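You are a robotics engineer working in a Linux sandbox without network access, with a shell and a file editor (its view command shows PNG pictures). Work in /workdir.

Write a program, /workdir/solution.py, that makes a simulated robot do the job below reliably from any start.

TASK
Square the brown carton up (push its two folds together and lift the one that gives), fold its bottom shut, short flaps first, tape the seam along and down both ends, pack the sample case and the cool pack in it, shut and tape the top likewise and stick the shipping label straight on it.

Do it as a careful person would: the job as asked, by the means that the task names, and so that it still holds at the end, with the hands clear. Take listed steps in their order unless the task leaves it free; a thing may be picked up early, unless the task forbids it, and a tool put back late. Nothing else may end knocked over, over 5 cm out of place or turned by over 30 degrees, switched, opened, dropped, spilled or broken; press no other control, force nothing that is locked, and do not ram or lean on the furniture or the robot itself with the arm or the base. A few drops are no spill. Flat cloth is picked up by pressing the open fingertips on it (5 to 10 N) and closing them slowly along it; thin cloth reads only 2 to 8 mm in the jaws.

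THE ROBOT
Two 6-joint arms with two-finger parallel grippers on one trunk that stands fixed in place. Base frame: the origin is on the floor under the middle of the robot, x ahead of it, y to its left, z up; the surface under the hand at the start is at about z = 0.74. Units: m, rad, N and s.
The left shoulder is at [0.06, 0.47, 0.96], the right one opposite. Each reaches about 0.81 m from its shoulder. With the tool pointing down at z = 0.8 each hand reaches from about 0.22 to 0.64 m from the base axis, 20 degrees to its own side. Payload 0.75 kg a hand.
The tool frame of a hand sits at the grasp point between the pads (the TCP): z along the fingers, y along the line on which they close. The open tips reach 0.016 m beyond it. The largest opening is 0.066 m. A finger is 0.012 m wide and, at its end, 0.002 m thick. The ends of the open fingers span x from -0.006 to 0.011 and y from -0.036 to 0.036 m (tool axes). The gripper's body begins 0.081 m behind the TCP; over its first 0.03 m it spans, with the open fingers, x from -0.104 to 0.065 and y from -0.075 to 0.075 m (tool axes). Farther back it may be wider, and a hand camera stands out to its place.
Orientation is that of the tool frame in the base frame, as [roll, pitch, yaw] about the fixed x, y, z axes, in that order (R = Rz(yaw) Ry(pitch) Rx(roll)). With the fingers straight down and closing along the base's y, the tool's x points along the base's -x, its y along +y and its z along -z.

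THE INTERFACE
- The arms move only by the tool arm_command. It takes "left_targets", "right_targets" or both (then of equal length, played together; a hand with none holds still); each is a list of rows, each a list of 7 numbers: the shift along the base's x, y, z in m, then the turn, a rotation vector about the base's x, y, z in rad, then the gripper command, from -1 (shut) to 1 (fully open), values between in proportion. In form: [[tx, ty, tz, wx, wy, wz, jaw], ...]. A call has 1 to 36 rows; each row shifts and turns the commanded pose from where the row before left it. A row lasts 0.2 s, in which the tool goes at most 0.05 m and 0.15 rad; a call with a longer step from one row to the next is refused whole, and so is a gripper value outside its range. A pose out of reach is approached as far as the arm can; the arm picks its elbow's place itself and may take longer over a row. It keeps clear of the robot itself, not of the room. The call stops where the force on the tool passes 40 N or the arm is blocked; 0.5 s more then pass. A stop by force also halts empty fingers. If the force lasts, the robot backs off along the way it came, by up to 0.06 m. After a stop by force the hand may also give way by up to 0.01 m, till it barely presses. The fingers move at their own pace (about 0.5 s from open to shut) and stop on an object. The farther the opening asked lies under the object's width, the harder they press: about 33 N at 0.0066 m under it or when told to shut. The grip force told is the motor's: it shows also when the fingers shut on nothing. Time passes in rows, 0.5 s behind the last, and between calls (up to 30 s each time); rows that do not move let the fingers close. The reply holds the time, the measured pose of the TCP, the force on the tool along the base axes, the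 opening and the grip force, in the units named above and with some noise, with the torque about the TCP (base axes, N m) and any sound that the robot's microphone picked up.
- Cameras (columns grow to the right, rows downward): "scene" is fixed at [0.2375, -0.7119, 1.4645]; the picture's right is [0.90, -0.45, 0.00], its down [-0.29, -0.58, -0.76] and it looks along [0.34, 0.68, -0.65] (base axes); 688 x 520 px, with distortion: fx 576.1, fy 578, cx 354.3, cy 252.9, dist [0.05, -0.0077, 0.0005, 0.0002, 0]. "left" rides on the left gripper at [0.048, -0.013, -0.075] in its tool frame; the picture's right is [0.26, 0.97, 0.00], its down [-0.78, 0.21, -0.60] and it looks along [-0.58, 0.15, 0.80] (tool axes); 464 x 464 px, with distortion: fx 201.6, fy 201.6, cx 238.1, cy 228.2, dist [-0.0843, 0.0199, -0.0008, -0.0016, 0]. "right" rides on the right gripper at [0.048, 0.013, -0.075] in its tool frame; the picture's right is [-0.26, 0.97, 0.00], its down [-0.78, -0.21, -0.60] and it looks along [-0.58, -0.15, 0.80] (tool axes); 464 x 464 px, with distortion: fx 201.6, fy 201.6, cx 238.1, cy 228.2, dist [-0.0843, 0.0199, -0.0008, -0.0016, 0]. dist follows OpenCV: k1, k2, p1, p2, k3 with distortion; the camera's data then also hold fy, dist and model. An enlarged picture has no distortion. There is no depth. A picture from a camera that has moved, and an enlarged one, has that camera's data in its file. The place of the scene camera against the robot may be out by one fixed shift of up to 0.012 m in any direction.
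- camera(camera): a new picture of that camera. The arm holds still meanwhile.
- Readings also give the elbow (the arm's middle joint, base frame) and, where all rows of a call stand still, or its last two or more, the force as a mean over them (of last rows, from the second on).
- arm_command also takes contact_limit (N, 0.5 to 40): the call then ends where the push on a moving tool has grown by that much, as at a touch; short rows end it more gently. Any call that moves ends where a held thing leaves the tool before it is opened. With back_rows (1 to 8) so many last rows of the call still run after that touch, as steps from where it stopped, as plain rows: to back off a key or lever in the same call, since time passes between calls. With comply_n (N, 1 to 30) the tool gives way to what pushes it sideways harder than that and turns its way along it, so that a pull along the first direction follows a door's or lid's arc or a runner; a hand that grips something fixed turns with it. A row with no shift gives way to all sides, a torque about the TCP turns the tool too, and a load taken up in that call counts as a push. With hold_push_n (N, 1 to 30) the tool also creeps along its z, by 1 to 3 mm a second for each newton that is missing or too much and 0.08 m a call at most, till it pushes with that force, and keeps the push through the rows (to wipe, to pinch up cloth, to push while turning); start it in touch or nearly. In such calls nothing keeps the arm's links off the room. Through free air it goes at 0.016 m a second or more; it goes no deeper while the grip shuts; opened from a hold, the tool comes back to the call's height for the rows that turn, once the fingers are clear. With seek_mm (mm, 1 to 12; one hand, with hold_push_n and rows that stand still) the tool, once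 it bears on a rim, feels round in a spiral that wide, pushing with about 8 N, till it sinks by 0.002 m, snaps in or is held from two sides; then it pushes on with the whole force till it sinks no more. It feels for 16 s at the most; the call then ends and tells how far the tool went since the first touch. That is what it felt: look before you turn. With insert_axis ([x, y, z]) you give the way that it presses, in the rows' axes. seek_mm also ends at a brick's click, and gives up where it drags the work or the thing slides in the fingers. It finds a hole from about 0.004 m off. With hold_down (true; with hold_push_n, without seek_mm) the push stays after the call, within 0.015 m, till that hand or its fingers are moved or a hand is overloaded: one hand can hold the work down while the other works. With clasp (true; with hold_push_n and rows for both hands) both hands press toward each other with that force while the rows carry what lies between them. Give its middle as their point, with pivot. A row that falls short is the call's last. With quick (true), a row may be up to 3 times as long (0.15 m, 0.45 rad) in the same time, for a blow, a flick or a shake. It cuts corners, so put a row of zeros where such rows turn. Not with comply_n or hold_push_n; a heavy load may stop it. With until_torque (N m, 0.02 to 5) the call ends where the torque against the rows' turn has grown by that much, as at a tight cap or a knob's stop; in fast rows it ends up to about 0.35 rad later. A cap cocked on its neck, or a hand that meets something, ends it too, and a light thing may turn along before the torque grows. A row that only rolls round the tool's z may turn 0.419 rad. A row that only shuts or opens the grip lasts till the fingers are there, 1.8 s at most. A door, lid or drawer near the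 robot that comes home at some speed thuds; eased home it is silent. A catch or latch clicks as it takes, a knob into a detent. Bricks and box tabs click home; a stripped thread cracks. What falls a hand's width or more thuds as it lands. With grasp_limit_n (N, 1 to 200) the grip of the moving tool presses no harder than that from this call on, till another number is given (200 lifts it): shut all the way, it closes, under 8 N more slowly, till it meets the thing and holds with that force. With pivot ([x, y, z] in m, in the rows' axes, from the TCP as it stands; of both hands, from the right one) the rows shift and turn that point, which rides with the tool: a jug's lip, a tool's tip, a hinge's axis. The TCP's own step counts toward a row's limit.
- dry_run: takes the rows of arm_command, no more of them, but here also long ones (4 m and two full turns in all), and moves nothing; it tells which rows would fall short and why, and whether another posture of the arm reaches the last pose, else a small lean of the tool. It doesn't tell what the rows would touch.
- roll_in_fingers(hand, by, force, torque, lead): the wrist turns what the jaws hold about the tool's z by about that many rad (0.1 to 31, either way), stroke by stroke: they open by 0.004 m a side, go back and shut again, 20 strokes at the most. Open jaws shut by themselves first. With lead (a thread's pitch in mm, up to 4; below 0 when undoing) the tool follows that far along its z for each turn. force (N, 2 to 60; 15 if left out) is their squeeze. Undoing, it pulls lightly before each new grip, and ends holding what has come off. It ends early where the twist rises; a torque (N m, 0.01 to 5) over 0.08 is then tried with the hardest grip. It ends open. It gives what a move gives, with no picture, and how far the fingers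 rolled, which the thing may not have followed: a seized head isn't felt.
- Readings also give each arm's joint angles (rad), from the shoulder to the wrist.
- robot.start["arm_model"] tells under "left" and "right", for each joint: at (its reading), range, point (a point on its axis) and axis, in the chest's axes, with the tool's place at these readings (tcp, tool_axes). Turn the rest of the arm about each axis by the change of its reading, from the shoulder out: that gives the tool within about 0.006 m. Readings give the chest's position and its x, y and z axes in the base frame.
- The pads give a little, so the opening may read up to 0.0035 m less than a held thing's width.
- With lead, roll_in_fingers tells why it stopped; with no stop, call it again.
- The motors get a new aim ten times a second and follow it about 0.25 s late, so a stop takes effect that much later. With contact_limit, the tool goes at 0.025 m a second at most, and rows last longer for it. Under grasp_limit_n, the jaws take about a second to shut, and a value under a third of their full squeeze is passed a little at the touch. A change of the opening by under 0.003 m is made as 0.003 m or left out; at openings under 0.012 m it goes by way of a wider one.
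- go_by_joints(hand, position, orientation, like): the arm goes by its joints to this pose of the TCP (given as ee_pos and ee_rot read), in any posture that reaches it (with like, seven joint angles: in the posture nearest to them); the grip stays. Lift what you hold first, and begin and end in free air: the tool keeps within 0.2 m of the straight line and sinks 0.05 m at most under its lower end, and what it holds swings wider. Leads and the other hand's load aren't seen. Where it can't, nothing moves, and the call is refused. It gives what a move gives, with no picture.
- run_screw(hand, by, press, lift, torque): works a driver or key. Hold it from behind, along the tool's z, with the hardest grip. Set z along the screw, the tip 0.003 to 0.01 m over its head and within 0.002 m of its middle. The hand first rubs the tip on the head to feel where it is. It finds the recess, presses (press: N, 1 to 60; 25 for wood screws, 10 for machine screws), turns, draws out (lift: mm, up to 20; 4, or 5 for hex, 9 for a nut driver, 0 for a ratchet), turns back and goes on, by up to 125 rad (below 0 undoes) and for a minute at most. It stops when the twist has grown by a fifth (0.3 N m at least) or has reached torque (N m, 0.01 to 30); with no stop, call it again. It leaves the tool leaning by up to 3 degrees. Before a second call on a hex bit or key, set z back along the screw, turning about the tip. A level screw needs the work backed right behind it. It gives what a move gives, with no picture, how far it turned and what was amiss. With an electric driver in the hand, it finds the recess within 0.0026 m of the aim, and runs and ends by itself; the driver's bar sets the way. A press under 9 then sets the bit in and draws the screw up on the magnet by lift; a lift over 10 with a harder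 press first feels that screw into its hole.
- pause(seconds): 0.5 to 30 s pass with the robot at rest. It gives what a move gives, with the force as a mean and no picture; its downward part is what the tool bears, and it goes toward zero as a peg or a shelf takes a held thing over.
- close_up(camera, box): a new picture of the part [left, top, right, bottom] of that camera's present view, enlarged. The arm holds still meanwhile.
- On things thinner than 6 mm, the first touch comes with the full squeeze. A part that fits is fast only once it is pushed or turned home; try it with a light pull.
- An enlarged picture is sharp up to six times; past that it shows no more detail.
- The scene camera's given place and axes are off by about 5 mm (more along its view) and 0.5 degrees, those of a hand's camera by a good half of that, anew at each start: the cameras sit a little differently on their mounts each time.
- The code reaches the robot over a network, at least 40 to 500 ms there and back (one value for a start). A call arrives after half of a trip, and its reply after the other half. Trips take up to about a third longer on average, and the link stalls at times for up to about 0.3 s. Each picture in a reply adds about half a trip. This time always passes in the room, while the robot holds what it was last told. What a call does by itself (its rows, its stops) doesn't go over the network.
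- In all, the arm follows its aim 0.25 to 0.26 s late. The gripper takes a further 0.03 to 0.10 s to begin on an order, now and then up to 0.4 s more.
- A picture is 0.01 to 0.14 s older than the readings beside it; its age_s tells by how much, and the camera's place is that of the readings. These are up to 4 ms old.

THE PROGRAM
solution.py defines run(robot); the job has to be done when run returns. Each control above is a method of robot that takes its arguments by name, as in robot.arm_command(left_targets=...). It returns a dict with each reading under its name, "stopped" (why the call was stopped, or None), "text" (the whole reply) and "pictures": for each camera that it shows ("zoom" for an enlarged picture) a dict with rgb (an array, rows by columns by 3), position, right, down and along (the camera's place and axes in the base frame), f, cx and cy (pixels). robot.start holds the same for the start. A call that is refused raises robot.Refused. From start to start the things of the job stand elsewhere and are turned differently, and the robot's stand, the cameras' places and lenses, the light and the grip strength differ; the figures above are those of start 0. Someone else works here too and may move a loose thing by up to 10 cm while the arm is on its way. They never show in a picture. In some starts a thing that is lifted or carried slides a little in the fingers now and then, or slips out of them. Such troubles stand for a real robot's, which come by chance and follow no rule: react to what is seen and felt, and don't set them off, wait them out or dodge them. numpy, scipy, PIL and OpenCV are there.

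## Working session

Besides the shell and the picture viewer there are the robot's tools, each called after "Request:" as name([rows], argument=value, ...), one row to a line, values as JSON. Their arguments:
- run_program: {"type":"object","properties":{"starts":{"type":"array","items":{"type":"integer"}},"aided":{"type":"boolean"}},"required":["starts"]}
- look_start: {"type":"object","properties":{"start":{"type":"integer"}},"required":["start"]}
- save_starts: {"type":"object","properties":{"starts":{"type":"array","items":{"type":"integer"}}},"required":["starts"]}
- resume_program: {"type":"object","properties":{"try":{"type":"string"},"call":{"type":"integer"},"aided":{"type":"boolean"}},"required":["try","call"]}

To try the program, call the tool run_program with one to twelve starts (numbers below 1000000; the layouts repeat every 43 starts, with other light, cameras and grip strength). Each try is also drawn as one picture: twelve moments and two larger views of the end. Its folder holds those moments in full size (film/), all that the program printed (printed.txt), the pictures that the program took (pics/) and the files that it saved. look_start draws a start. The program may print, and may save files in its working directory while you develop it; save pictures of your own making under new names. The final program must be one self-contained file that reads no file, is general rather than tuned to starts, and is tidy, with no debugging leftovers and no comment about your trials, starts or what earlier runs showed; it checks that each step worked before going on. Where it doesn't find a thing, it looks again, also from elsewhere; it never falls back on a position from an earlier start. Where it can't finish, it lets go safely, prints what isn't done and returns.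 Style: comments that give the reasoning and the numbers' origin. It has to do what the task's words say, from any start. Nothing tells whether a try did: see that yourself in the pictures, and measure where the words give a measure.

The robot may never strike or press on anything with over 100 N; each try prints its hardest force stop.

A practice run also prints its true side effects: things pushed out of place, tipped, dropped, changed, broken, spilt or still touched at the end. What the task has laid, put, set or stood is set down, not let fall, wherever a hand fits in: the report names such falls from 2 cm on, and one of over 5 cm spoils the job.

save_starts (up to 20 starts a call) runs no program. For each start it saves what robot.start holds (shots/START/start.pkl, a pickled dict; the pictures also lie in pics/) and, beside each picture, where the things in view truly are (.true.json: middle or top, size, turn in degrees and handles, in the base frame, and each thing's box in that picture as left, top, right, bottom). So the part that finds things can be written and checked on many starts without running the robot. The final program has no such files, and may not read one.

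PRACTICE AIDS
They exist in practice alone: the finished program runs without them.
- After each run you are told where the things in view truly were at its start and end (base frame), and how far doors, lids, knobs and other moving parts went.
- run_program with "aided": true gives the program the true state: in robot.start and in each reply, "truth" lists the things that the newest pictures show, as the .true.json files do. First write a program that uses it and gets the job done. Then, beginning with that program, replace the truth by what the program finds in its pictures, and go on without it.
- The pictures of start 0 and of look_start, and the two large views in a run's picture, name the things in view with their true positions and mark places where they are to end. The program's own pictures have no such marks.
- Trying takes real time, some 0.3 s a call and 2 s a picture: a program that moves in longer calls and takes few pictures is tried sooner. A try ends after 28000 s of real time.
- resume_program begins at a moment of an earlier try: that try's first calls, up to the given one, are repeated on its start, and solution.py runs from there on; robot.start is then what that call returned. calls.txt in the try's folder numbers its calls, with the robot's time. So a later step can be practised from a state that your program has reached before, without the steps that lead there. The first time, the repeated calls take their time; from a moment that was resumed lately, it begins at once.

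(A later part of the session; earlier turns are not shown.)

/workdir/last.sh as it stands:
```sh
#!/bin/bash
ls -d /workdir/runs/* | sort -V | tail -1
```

```bash
cd /workdir && ls && wc -l src/*.py && cat mk.sh rs.sh brief.sh
```

```text
__pycache__
brief.sh
dev
last.sh
logs.sh
mk.sh
pics
res.sh
rs.sh
runs
sheet.py
short.sh
shots
solution.py
src
src_old_1031
start0
   120 src/10_math.py
   291 src/20_motion.py
   303 src/30_vision.py
   184 src/35_things.py
   283 src/40_cell.py
   306 src/50_carton.py
   153 src/60_flaps.py
    88 src/65_packing.py
   189 src/70_tape.py
    56 src/75_label.py
    46 src/85_job.py
    10 src/90_run.py
  2029 total
#!/bin/bash
cd /workdir; cat src/[1-8]*.py dev/debug.py "$@" > solution.py; python3 -m py_compile solution.py
#!/bin/bash
# rs.sh run step until [verbose steps]: build for a resume and print the call number
cd /workdir; R=$(basename runs/$1*); echo "RESUME=('$R',$2); UNTIL=$3; VERBOSE=($4,)" | sed 's/(,)/()/' > dev/cur.py; ./mk.sh dev/cur.py $5
grep -h "^== $2 " runs/$R/log.txt | tail -1; echo $R
#!/bin/bash
# per start: stops, misses, troubles and the last lines
cd /workdir; N=${2:-$(basename $(./last.sh) | cut -d_ -f1)}; date +%T
for d in runs/${N}_*; do echo "#### $d"; python3 - "$d/log.txt" ${1:-6} <<'P'
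import sys,re
L=[re.sub(r' w0| t90|[a-z][bt]:(89|90|91) |bw:(89|90|91) ','',l.rstrip()) for l in open(sys.argv[1])]; k=int(sys.argv[2]); step=''
for i,l in enumerate(L):
    if l.startswith('=='): step=l.split()[1]
    if i>=len(L)-k or re.search('STOP|MISSED|TROUBLE|CRASH|RETRY|heard|CHECK|Could|MOVED|JUMP|WALL',l): print(step,l[:190])
P
done
```

```bash
cd /workdir && cat src/10_math.py src/20_motion.py
```

```text
import re
from contextlib import suppress
from functools import partial
from itertools import product

import cv2
import numpy as np
from scipy.linalg import block_diag
from scipy.spatial.distance import cdist
from scipy.spatial.transform import Rotation

rad, deg = np.radians, np.degrees
HANDS = ('left', 'right')
TABLE = 0.74


class Trouble(Exception):
    """A step cannot be done or did not work."""


# ---------------------------------------------------------------- geometry

def V(*a):
    return np.array(a, float)


X, Y, Z = np.eye(3)
ZERO = V(0, 0, 0)


def norm(v):
    return float(np.linalg.norm(v))


def unit(v):
    return np.asarray(v, float) / np.linalg.norm(v)


def rot(v):
    return cv2.Rodrigues(np.asarray(v, float))[0]


def rotvec(R):
    return Rotation.from_matrix(R).as_rotvec()


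def rx(a):
    return rot(a * X)


def ry(a):
    return rot(a * Y)


def rz(a):
    return rot(a * Z)


def wrap(a, period=2 * np.pi):
    return (a + period / 2) % period - period / 2


def frame(z, x=None, y=None):
    """Axes with the given z, and x (or y) as near to the given one as possible."""
    z = unit(z)
    if x is None:
        x = np.cross(y, z)
    x = unit(x - z * (x @ z))
    return np.column_stack([x, np.cross(z, x), z])


class Pose:
    """A place and its axes. As a hand's target it also holds the jaw command (None: as before)
    and the force with which the hand is to push."""

    def __init__(self, p, R, jaw=None, push=ZERO):
        self.p, self.R, self.jaw, self.push = np.asarray(p, float), R, jaw, push

    def __matmul__(self, o):
        if isinstance(o, Pose):
            return Pose(self.p + self.R @ o.p, self.R @ o.R, o.jaw, self.R @ o.push)
        return self.p + np.asarray(o, float) @ self.R.T

    def inv(self):
        return Pose(-self.R.T @ self.p, self.R.T)

    def but(self, shift=ZERO, jaw=None, push=None):
        return Pose(self.p + shift, self.R, self.jaw if jaw is None else jaw, self.push if push is None else push)

    def toward(self, o, f):
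        return Pose(self.p + f * (o.p - self.p), rot(f * rotvec(o.R @ self.R.T)) @ self.R, o.jaw,
                    self.push + f * (o.push - self.push))

    @property
    def yaw(self):
        return float(np.arctan2(self.R[1, 0], self.R[0, 0]))


def placed(x, y, z, yaw):
    return Pose(V(x, y, z), rz(yaw))


def nudged(d):
    """A small shift and turn, given as six numbers."""
    return Pose(d[:3], rot(d[3:]))


def lean(tilt, azimuth, camera=1):
    """Tool axes tilted from straight down toward an azimuth (degrees), the camera on the upper (1) or lower side."""
    return rz(rad(azimuth)) @ ry(np.pi - rad(tilt)) @ rz(np.pi * (camera > 0))


def dense(way, parts=3):
    return [a.toward(b, k / parts) for a, b in zip(way, way[1:]) for k in range(parts)] + [way[-1]]


def jaw_for(width):
    return 2 * width / 0.066 - 1


# ---------------------------------------------------------------- the arms

# Link lengths as robot.start['arm_model'] gives them; with all joints at zero the arm points straight up.
UPPER, ELBOW_OFFSET, FOREARM, HAND = 0.3, 0.0595, 0.3, 0.1998
# The elbow is kept from stretching, as the joints' friction then reads as a force that stops the arm.
Q_LOW = V(-3.05, -1.81, 0.8, -3.05, -1.83, -3.05)
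Q_HIGH = V(3.05, 1.22, 3.10, 3.05, 2.19, 3.05)
# How far each joint trails its aim, measured as command less reading: by friction (rad), by the arm's own
# weight (rad per m of lever) and under a load (rad per N m). The shoulder's friction grows with what it bears.
FRICTION = V(0.002, 0.001, 0.0085, 0.0045, 0.0045, 0.0035)
LOAD_FRICTION = V(0, 0.72, 0, 0, 0, 0)
SAG = V(0, 0.036, 0.029, 0.08, 0.06, 0)
GIVE = V(0.015, 0.0042, 0.0042, 0.025, 0.008, 0.08)
TIP = 0.016
SHUT, OPEN = -1.0, 1.0


def tip_at(p, R, jaw=SHUT, push=ZERO):
    """The tool pose that has the fingertips at p."""
    return Pose(p - TIP * R[:, 2], R, jaw, push)


def touching(p, normal, R, jaw=SHUT, push=ZERO):
    """The same, with the nearer corner of the tips on a surface through p. They reach 9 mm toward the camera."""
    corner = min((x * R[:, 0] for x in (-0.0012, 0.0088)), key=lambda c: c @ normal)
    return tip_at(p - normal * (corner @ normal), R, jaw, push)


def flipped(q):
    """The other posture of the wrist that gives the same pose."""
    return wrap(q * V(1, 1, 1, 1, -1, 1) + V(0, 0, 0, np.pi, 0, np.pi))


class Arm:
    """Kinematics of one arm, and what it was last told."""

    def __init__(self, name):
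        self.name = name
        self.side = 1 if name == 'left' else -1
        self.shoulder = V(0.06, 0.47 * self.side, 0.96)
        self.sign = V(-self.side, 1, 1, -self.side, 1, -self.side)
        self.goal = self.command = self.q = None
        self.drag = np.zeros(6)        # the way each joint last turned, -1 to 1
        self.load = (0.0, ZERO)        # weight held, and where in tool axes
        self.held = None               # the thing held, and the tool's pose in its axes
        self.point = TIP * Z           # what the hand pushes with, in tool axes
        self.fault = np.zeros(15)      # what the readings miss: joint offsets, a shift of the arm, a nudge of the tool

    def tool(self, q, fault=None):
        """Where the tool truly is at these joint readings."""
        fault = self.fault if fault is None else fault
        return (self.chain(q + fault[:6])[0] @ nudged(fault[9:])).but(shift=fault[6:9])

    def chain(self, q):
        """The tool's pose as it is read, with a point and the axis of each joint."""
        a = q * self.sign
        R0 = rz(a[0])
        R2 = R0 @ ry(a[1] + a[2])
        R3 = R2 @ rz(a[3])
        R = R3 @ ry(a[4]) @ rz(a[5])
        elbow = self.shoulder + R0 @ ry(a[1]) @ V(ELBOW_OFFSET, 0, UPPER)
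        wrist = elbow + FOREARM * R2[:, 2]
        points = V(self.shoulder, self.shoulder, elbow, wrist, wrist, wrist)
        axes = V(Z, R0[:, 1], R0[:, 1], R2[:, 2], R3[:, 1], R[:, 2]) * self.sign[:, None]
        return Pose(wrist + HAND * R[:, 2], R), points, axes

    def solve(self, pose, near=None):
        """Joint readings for a true pose: those nearest to near, else with the wrist bent forward."""
        pose, offsets = pose.but(shift=-self.fault[6:9]) @ nudged(self.fault[9:]).inv(), self.fault[:6]
        return self.unchain(pose, None if near is None else near + offsets) - offsets

    def unchain(self, pose, near):
        d = pose.p - HAND * pose.R[:, 2] - self.shoulder
        upper, offset = np.hypot(UPPER, ELBOW_OFFSET), np.arctan2(ELBOW_OFFSET, UPPER)
        bend = np.arccos(np.clip((d @ d - upper ** 2 - FOREARM ** 2) / (2 * upper * FOREARM), -1, 1))
        lean = np.arctan2(np.hypot(d[0], d[1]), d[2]) - np.arctan2(FOREARM * np.sin(bend), upper + FOREARM * np.cos(bend))
        waist = np.arctan2(d[1], d[0])
        M = (rz(waist) @ ry(lean + bend)).T @ pose.R
        q = self.sign * V(waist, lean - offset, bend + offset, np.arctan2(M[1, 2], M[0, 2]),
                          np.arccos(np.clip(M[2, 2], -1, 1)), np.arctan2(M[2, 1], -M[2, 0]))
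        if near is None:
            return q
        both = [near + wrap(c - near) for c in (q, flipped(q))]
        return min(both, key=lambda c: norm(c - near))

    def follow(self, poses, q=None):
        """Joint angles along a path, and the least margin (rad) to a joint's end and to the straight wrist,
        where the forearm would have to spin."""
        qs = []
        for pose in poses:
            q = self.solve(pose, q)
            qs.append(q)
        qs = np.array(qs)
        return qs, min((qs - Q_LOW).min(), (Q_HIGH - qs).min(), np.abs(qs[:, 4]).min() - 0.15)

    def bend(self, q, push):
        """How far the soft joints give way under the arm's weight, its load and a push."""
        pose, points, axes = self.chain(q)

        def torque(at, force):
            return (np.cross(at - points, force) * axes).sum(1)

        weight, where = self.load
        return (SAG * torque(points[4] + 0.08 * pose.R[:, 2], Z)
                + GIVE * (torque(pose @ self.point, push) + torque(pose @ where, weight * Z)))

    def stiffness(self):
        """Force per shift at the point that the hand pushes with."""
        _, points, axes = self.chain(self.q)
        J = np.cross(axes, self.goal @ self.point - points).T
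        return np.linalg.inv(J * GIVE @ J.T)

    def aim(self, q, drag, push):
        """The pose to command so that the joints come to rest at q while the hand pushes as asked."""
        bend = self.bend(q, push)
        return self.chain(q + bend + (FRICTION + LOAD_FRICTION * np.abs(bend)) * drag)[0]


class Rig:
    """Moves the hands through true, absolute poses."""

    def __init__(self, robot):
        self.robot, self.reply = robot, robot.start
        self.arm = {h: Arm(h) for h in HANDS}
        for h, arm in self.arm.items():
            arm.q = self.joints(h)
            arm.command = arm.goal = self.raw(h).but(jaw=OPEN)

    def call(self, name, **args):
        try:
            reply = getattr(self.robot, name)(**args)
        except self.robot.Refused as refusal:
            raise Trouble('%s was refused: %s' % (name, refusal)) from None
        if 'left_ee_pos' in reply:
            self.reply = reply
        return reply

    def raw(self, h):
        return Pose(self.reply[h + '_ee_pos'], Rotation.from_euler('xyz', self.reply[h + '_ee_rot']).as_matrix())

    def read(self, h):
        return self.arm[h].tool(self.joints(h))

    def joints(self, h):
        return np.delete(self.reply[h + '_joint angles'], 2)

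    def twist(self, h):
        return V(*self.reply[h + '_wrist_torque']) @ self.raw(h).R[:, 2]

    def width(self, h):
        return self.reply[h + '_grip_width']

    def heard(self, sound):
        return bool(re.search('heard:.*' + sound, self.reply['text']))

    def goal(self, h):
        return self.arm[h].goal

    def move(self, ways, step=0.03, turn=0.11, **options):
        """Each hand goes through its list of poses, the hands in step with each other."""
        ways = {h: [w] if isinstance(w, Pose) else list(w) for h, w in ways.items()}
        paths = {h: [self.goal(h)] for h in ways}
        for i in range(max(map(len, ways.values()))):
            legs = {}
            for h, way in ways.items():
                a, b = paths[h][-1], way[min(i, len(way) - 1)]
                legs[h] = a, b if b.jaw is not None else b.but(jaw=a.jaw)
            rows = max(max(norm(b.p - a.p) / step, norm(rotvec(b.R @ a.R.T)) / turn, norm(b.push - a.push) / 3)
                       for a, b in legs.values())
            rows = max(1, int(np.ceil(rows - 1e-6)))
            for h, (a, b) in legs.items():
                paths[h] += [a.toward(b, k / rows) for k in range(1, rows + 1)]
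        plans = {h: self.plan(self.arm[h], path[1:]) for h, path in paths.items()}
        done, count = 0, len(next(iter(paths.values()))) - 1
        while done < count:
            reply = self.call('arm_command', **options,
                              **{h + '_targets': [s[0] for s in plan[done + 1:done + 37]] for h, plan in plans.items()})
            why = reply['stopped'] or ' '.join(line for line in reply['text'].split('\n') if 'out of reach' in line)
            row = re.search(r'row (\d+)', why)
            done = min(count, done + (int(row[1]) if row else 36))
            for h, plan in plans.items():
                arm = self.arm[h]
                _, arm.command, arm.goal, arm.q, arm.drag = plan[done]
            if 'measured one' in why:
                # Both commands have been reset to where the hands were, and the arms have sagged from there.
                for arm in self.arm.values():
                    arm.drag = -np.sign(arm.bend(arm.q, ZERO))
                self.trim(*HANDS)
            elif reply['stopped']:
                self.trim(*plans)
            # Card that slides off a fingertip counts as a held thing lost, too.
            if 'left the tool' in why and not any(self.arm[h].held for h in ways):
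                return self.move({h: path[done:] for h, path in paths.items()}, step, turn, **options)
            # A row that falls short ends the call, but a near miss does no harm.
            shortfalls = re.findall(r'short by ([\d.]+) m and ([\d.]+) rad', why)
            if reply['stopped'] or any(float(m) > 0.012 or float(a) > 0.1 for m, a in shortfalls):
                raise Trouble(why)

    @staticmethod
    def plan(arm, path):
        q, drag, command = arm.q, arm.drag, arm.command
        plan = [(None, command, arm.goal, q, drag)]
        for pose in path:
            before, q = q, arm.solve(pose, q)
            drag = np.clip(drag + (q - before) / 0.004, -1, 1)
            aim = arm.aim(q, drag, pose.push)
            shift, turn = aim.p - command.p, rotvec(aim.R @ command.R.T)
            shift *= min(1, 0.0499 / (norm(shift) + 1e-9))
            turn *= min(1, 0.1499 / (norm(turn) + 1e-9))
            command = Pose(command.p + shift, rot(turn) @ command.R)
            plan.append(([*map(float, shift), *map(float, turn), float(pose.jaw)], command, pose, q, drag))
        return plan

    def trim(self, *hands):
        """Take the hand as being just where it was meant to be. Rows are relative, so the moves that follow
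        make up for whatever it was off by."""
        for h in hands:
            arm = self.arm[h]
            arm.goal = self.read(h).but(jaw=arm.goal.jaw, push=ZERO)
            arm.q = arm.solve(arm.goal, self.joints(h))
            arm.command = arm.aim(arm.q, arm.drag, ZERO)

    def settle(self, targets, within=0.0015, **options):
        """Move through free air, and correct what the readings show to be left over."""
        self.move(targets, **options)
        ends = {h: w if isinstance(w, Pose) else w[-1] for h, w in targets.items()}
        for _ in range(2):
            off = {h: end for h, end in ends.items() if norm(self.read(h).p - end.p) > within}
            if not off:
                break
            self.trim(*off)
            self.move(off)

    def bear(self, ways, most, jam=0.022):
        """Follow paths against a load that is not well known: after each leg the hands push harder or less hard,
        by what they lag, up to most newtons on top of what was planned. Gives up where a hand lags as if jammed."""
        extra = {h: ZERO for h in ways}
        for legs in zip(*ways.values()):
            self.move({h: leg.but(push=leg.push + extra[h]) for h, leg in zip(ways, legs)}, step=0.008)
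            for h, leg in zip(ways, legs):
                arm = self.arm[h]
                lag = leg @ arm.point - self.read(h) @ arm.point
                if norm(lag) > jam:
                    raise Trouble('the %s hand is held up' % h)
                extra[h] = extra[h] + 0.6 * arm.stiffness() @ lag
                extra[h] *= min(1, most / (norm(extra[h]) + 1e-9))

    def ease(self, h, pose):
        """Go where the way should be free, in legs so short that running into something presses only lightly."""
        start = self.goal(h)
        self.bear({h: dense([start, pose], int(norm(pose.p - start.p) / 0.012) + 1)[1:]}, 0, jam=0.008)
        self.settle({h: pose})

    def feel(self, poses):
        """Come down on what lies within a centimetre of where each pose expects it, and tell how much higher it lies.
        The force is too uncertain to show a light touch, but the fingertips no longer follow."""
        heights, sinking = {h: np.inf for h in poses}, list(poses)
        for z in np.arange(0.006, -0.015, -0.0025):
            self.move({h: poses[h].but(shift=z * Z) for h in sinking}, step=0.004)
            before, heights = heights, {h: (self.read(h) @ (TIP * Z) - poses[h] @ (TIP * Z))[2] for h in poses}
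            sinking = [h for h in sinking if before[h] - heights[h] > 0.001 or heights[h] < z + 0.001]
            if not sinking:
                return heights
        raise Trouble('the %s hand does not come down on anything' % sinking[0])

    def swing(self, h, qs, jaw):
        """Go through free air by a close series of joint angles. Rows cannot take the wrist through its straight
        position, so the robot's own joint move is used for that stretch."""
        arm, way = self.arm[h], []
        for q in qs:
            if abs(q[4]) < 0.2 and q is not qs[-1]:
                continue
            if q[4] * (way[-1] if way else arm.q)[4] > 0:
                way.append(q)
                continue
            if way:
                self.move({h: [arm.tool(w).but(jaw=jaw) for w in way]}, step=0.048, turn=0.145)
            raw, way = arm.chain(q)[0], []
            self.call('go_by_joints', hand=h, position=raw.p.tolist(), like=np.insert(q, 2, 0).tolist(),
                      orientation=Rotation.from_matrix(raw.R).as_euler('xyz').tolist())
            arm.q, arm.command, arm.goal, arm.drag = q, raw, arm.tool(q).but(jaw=arm.goal.jaw), np.zeros(6)
        self.move({h: [arm.tool(w).but(jaw=jaw) for w in way or [arm.q]]}, step=0.048, turn=0.145)

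    def grip(self, h, jaw, most=200):
        """A row that only moves the fingers lasts until they are there."""
        self.move({h: self.goal(h).but(jaw=jaw)}, grasp_limit_n=most)

    def pause(self, seconds):
        self.call('pause', seconds=seconds)
```

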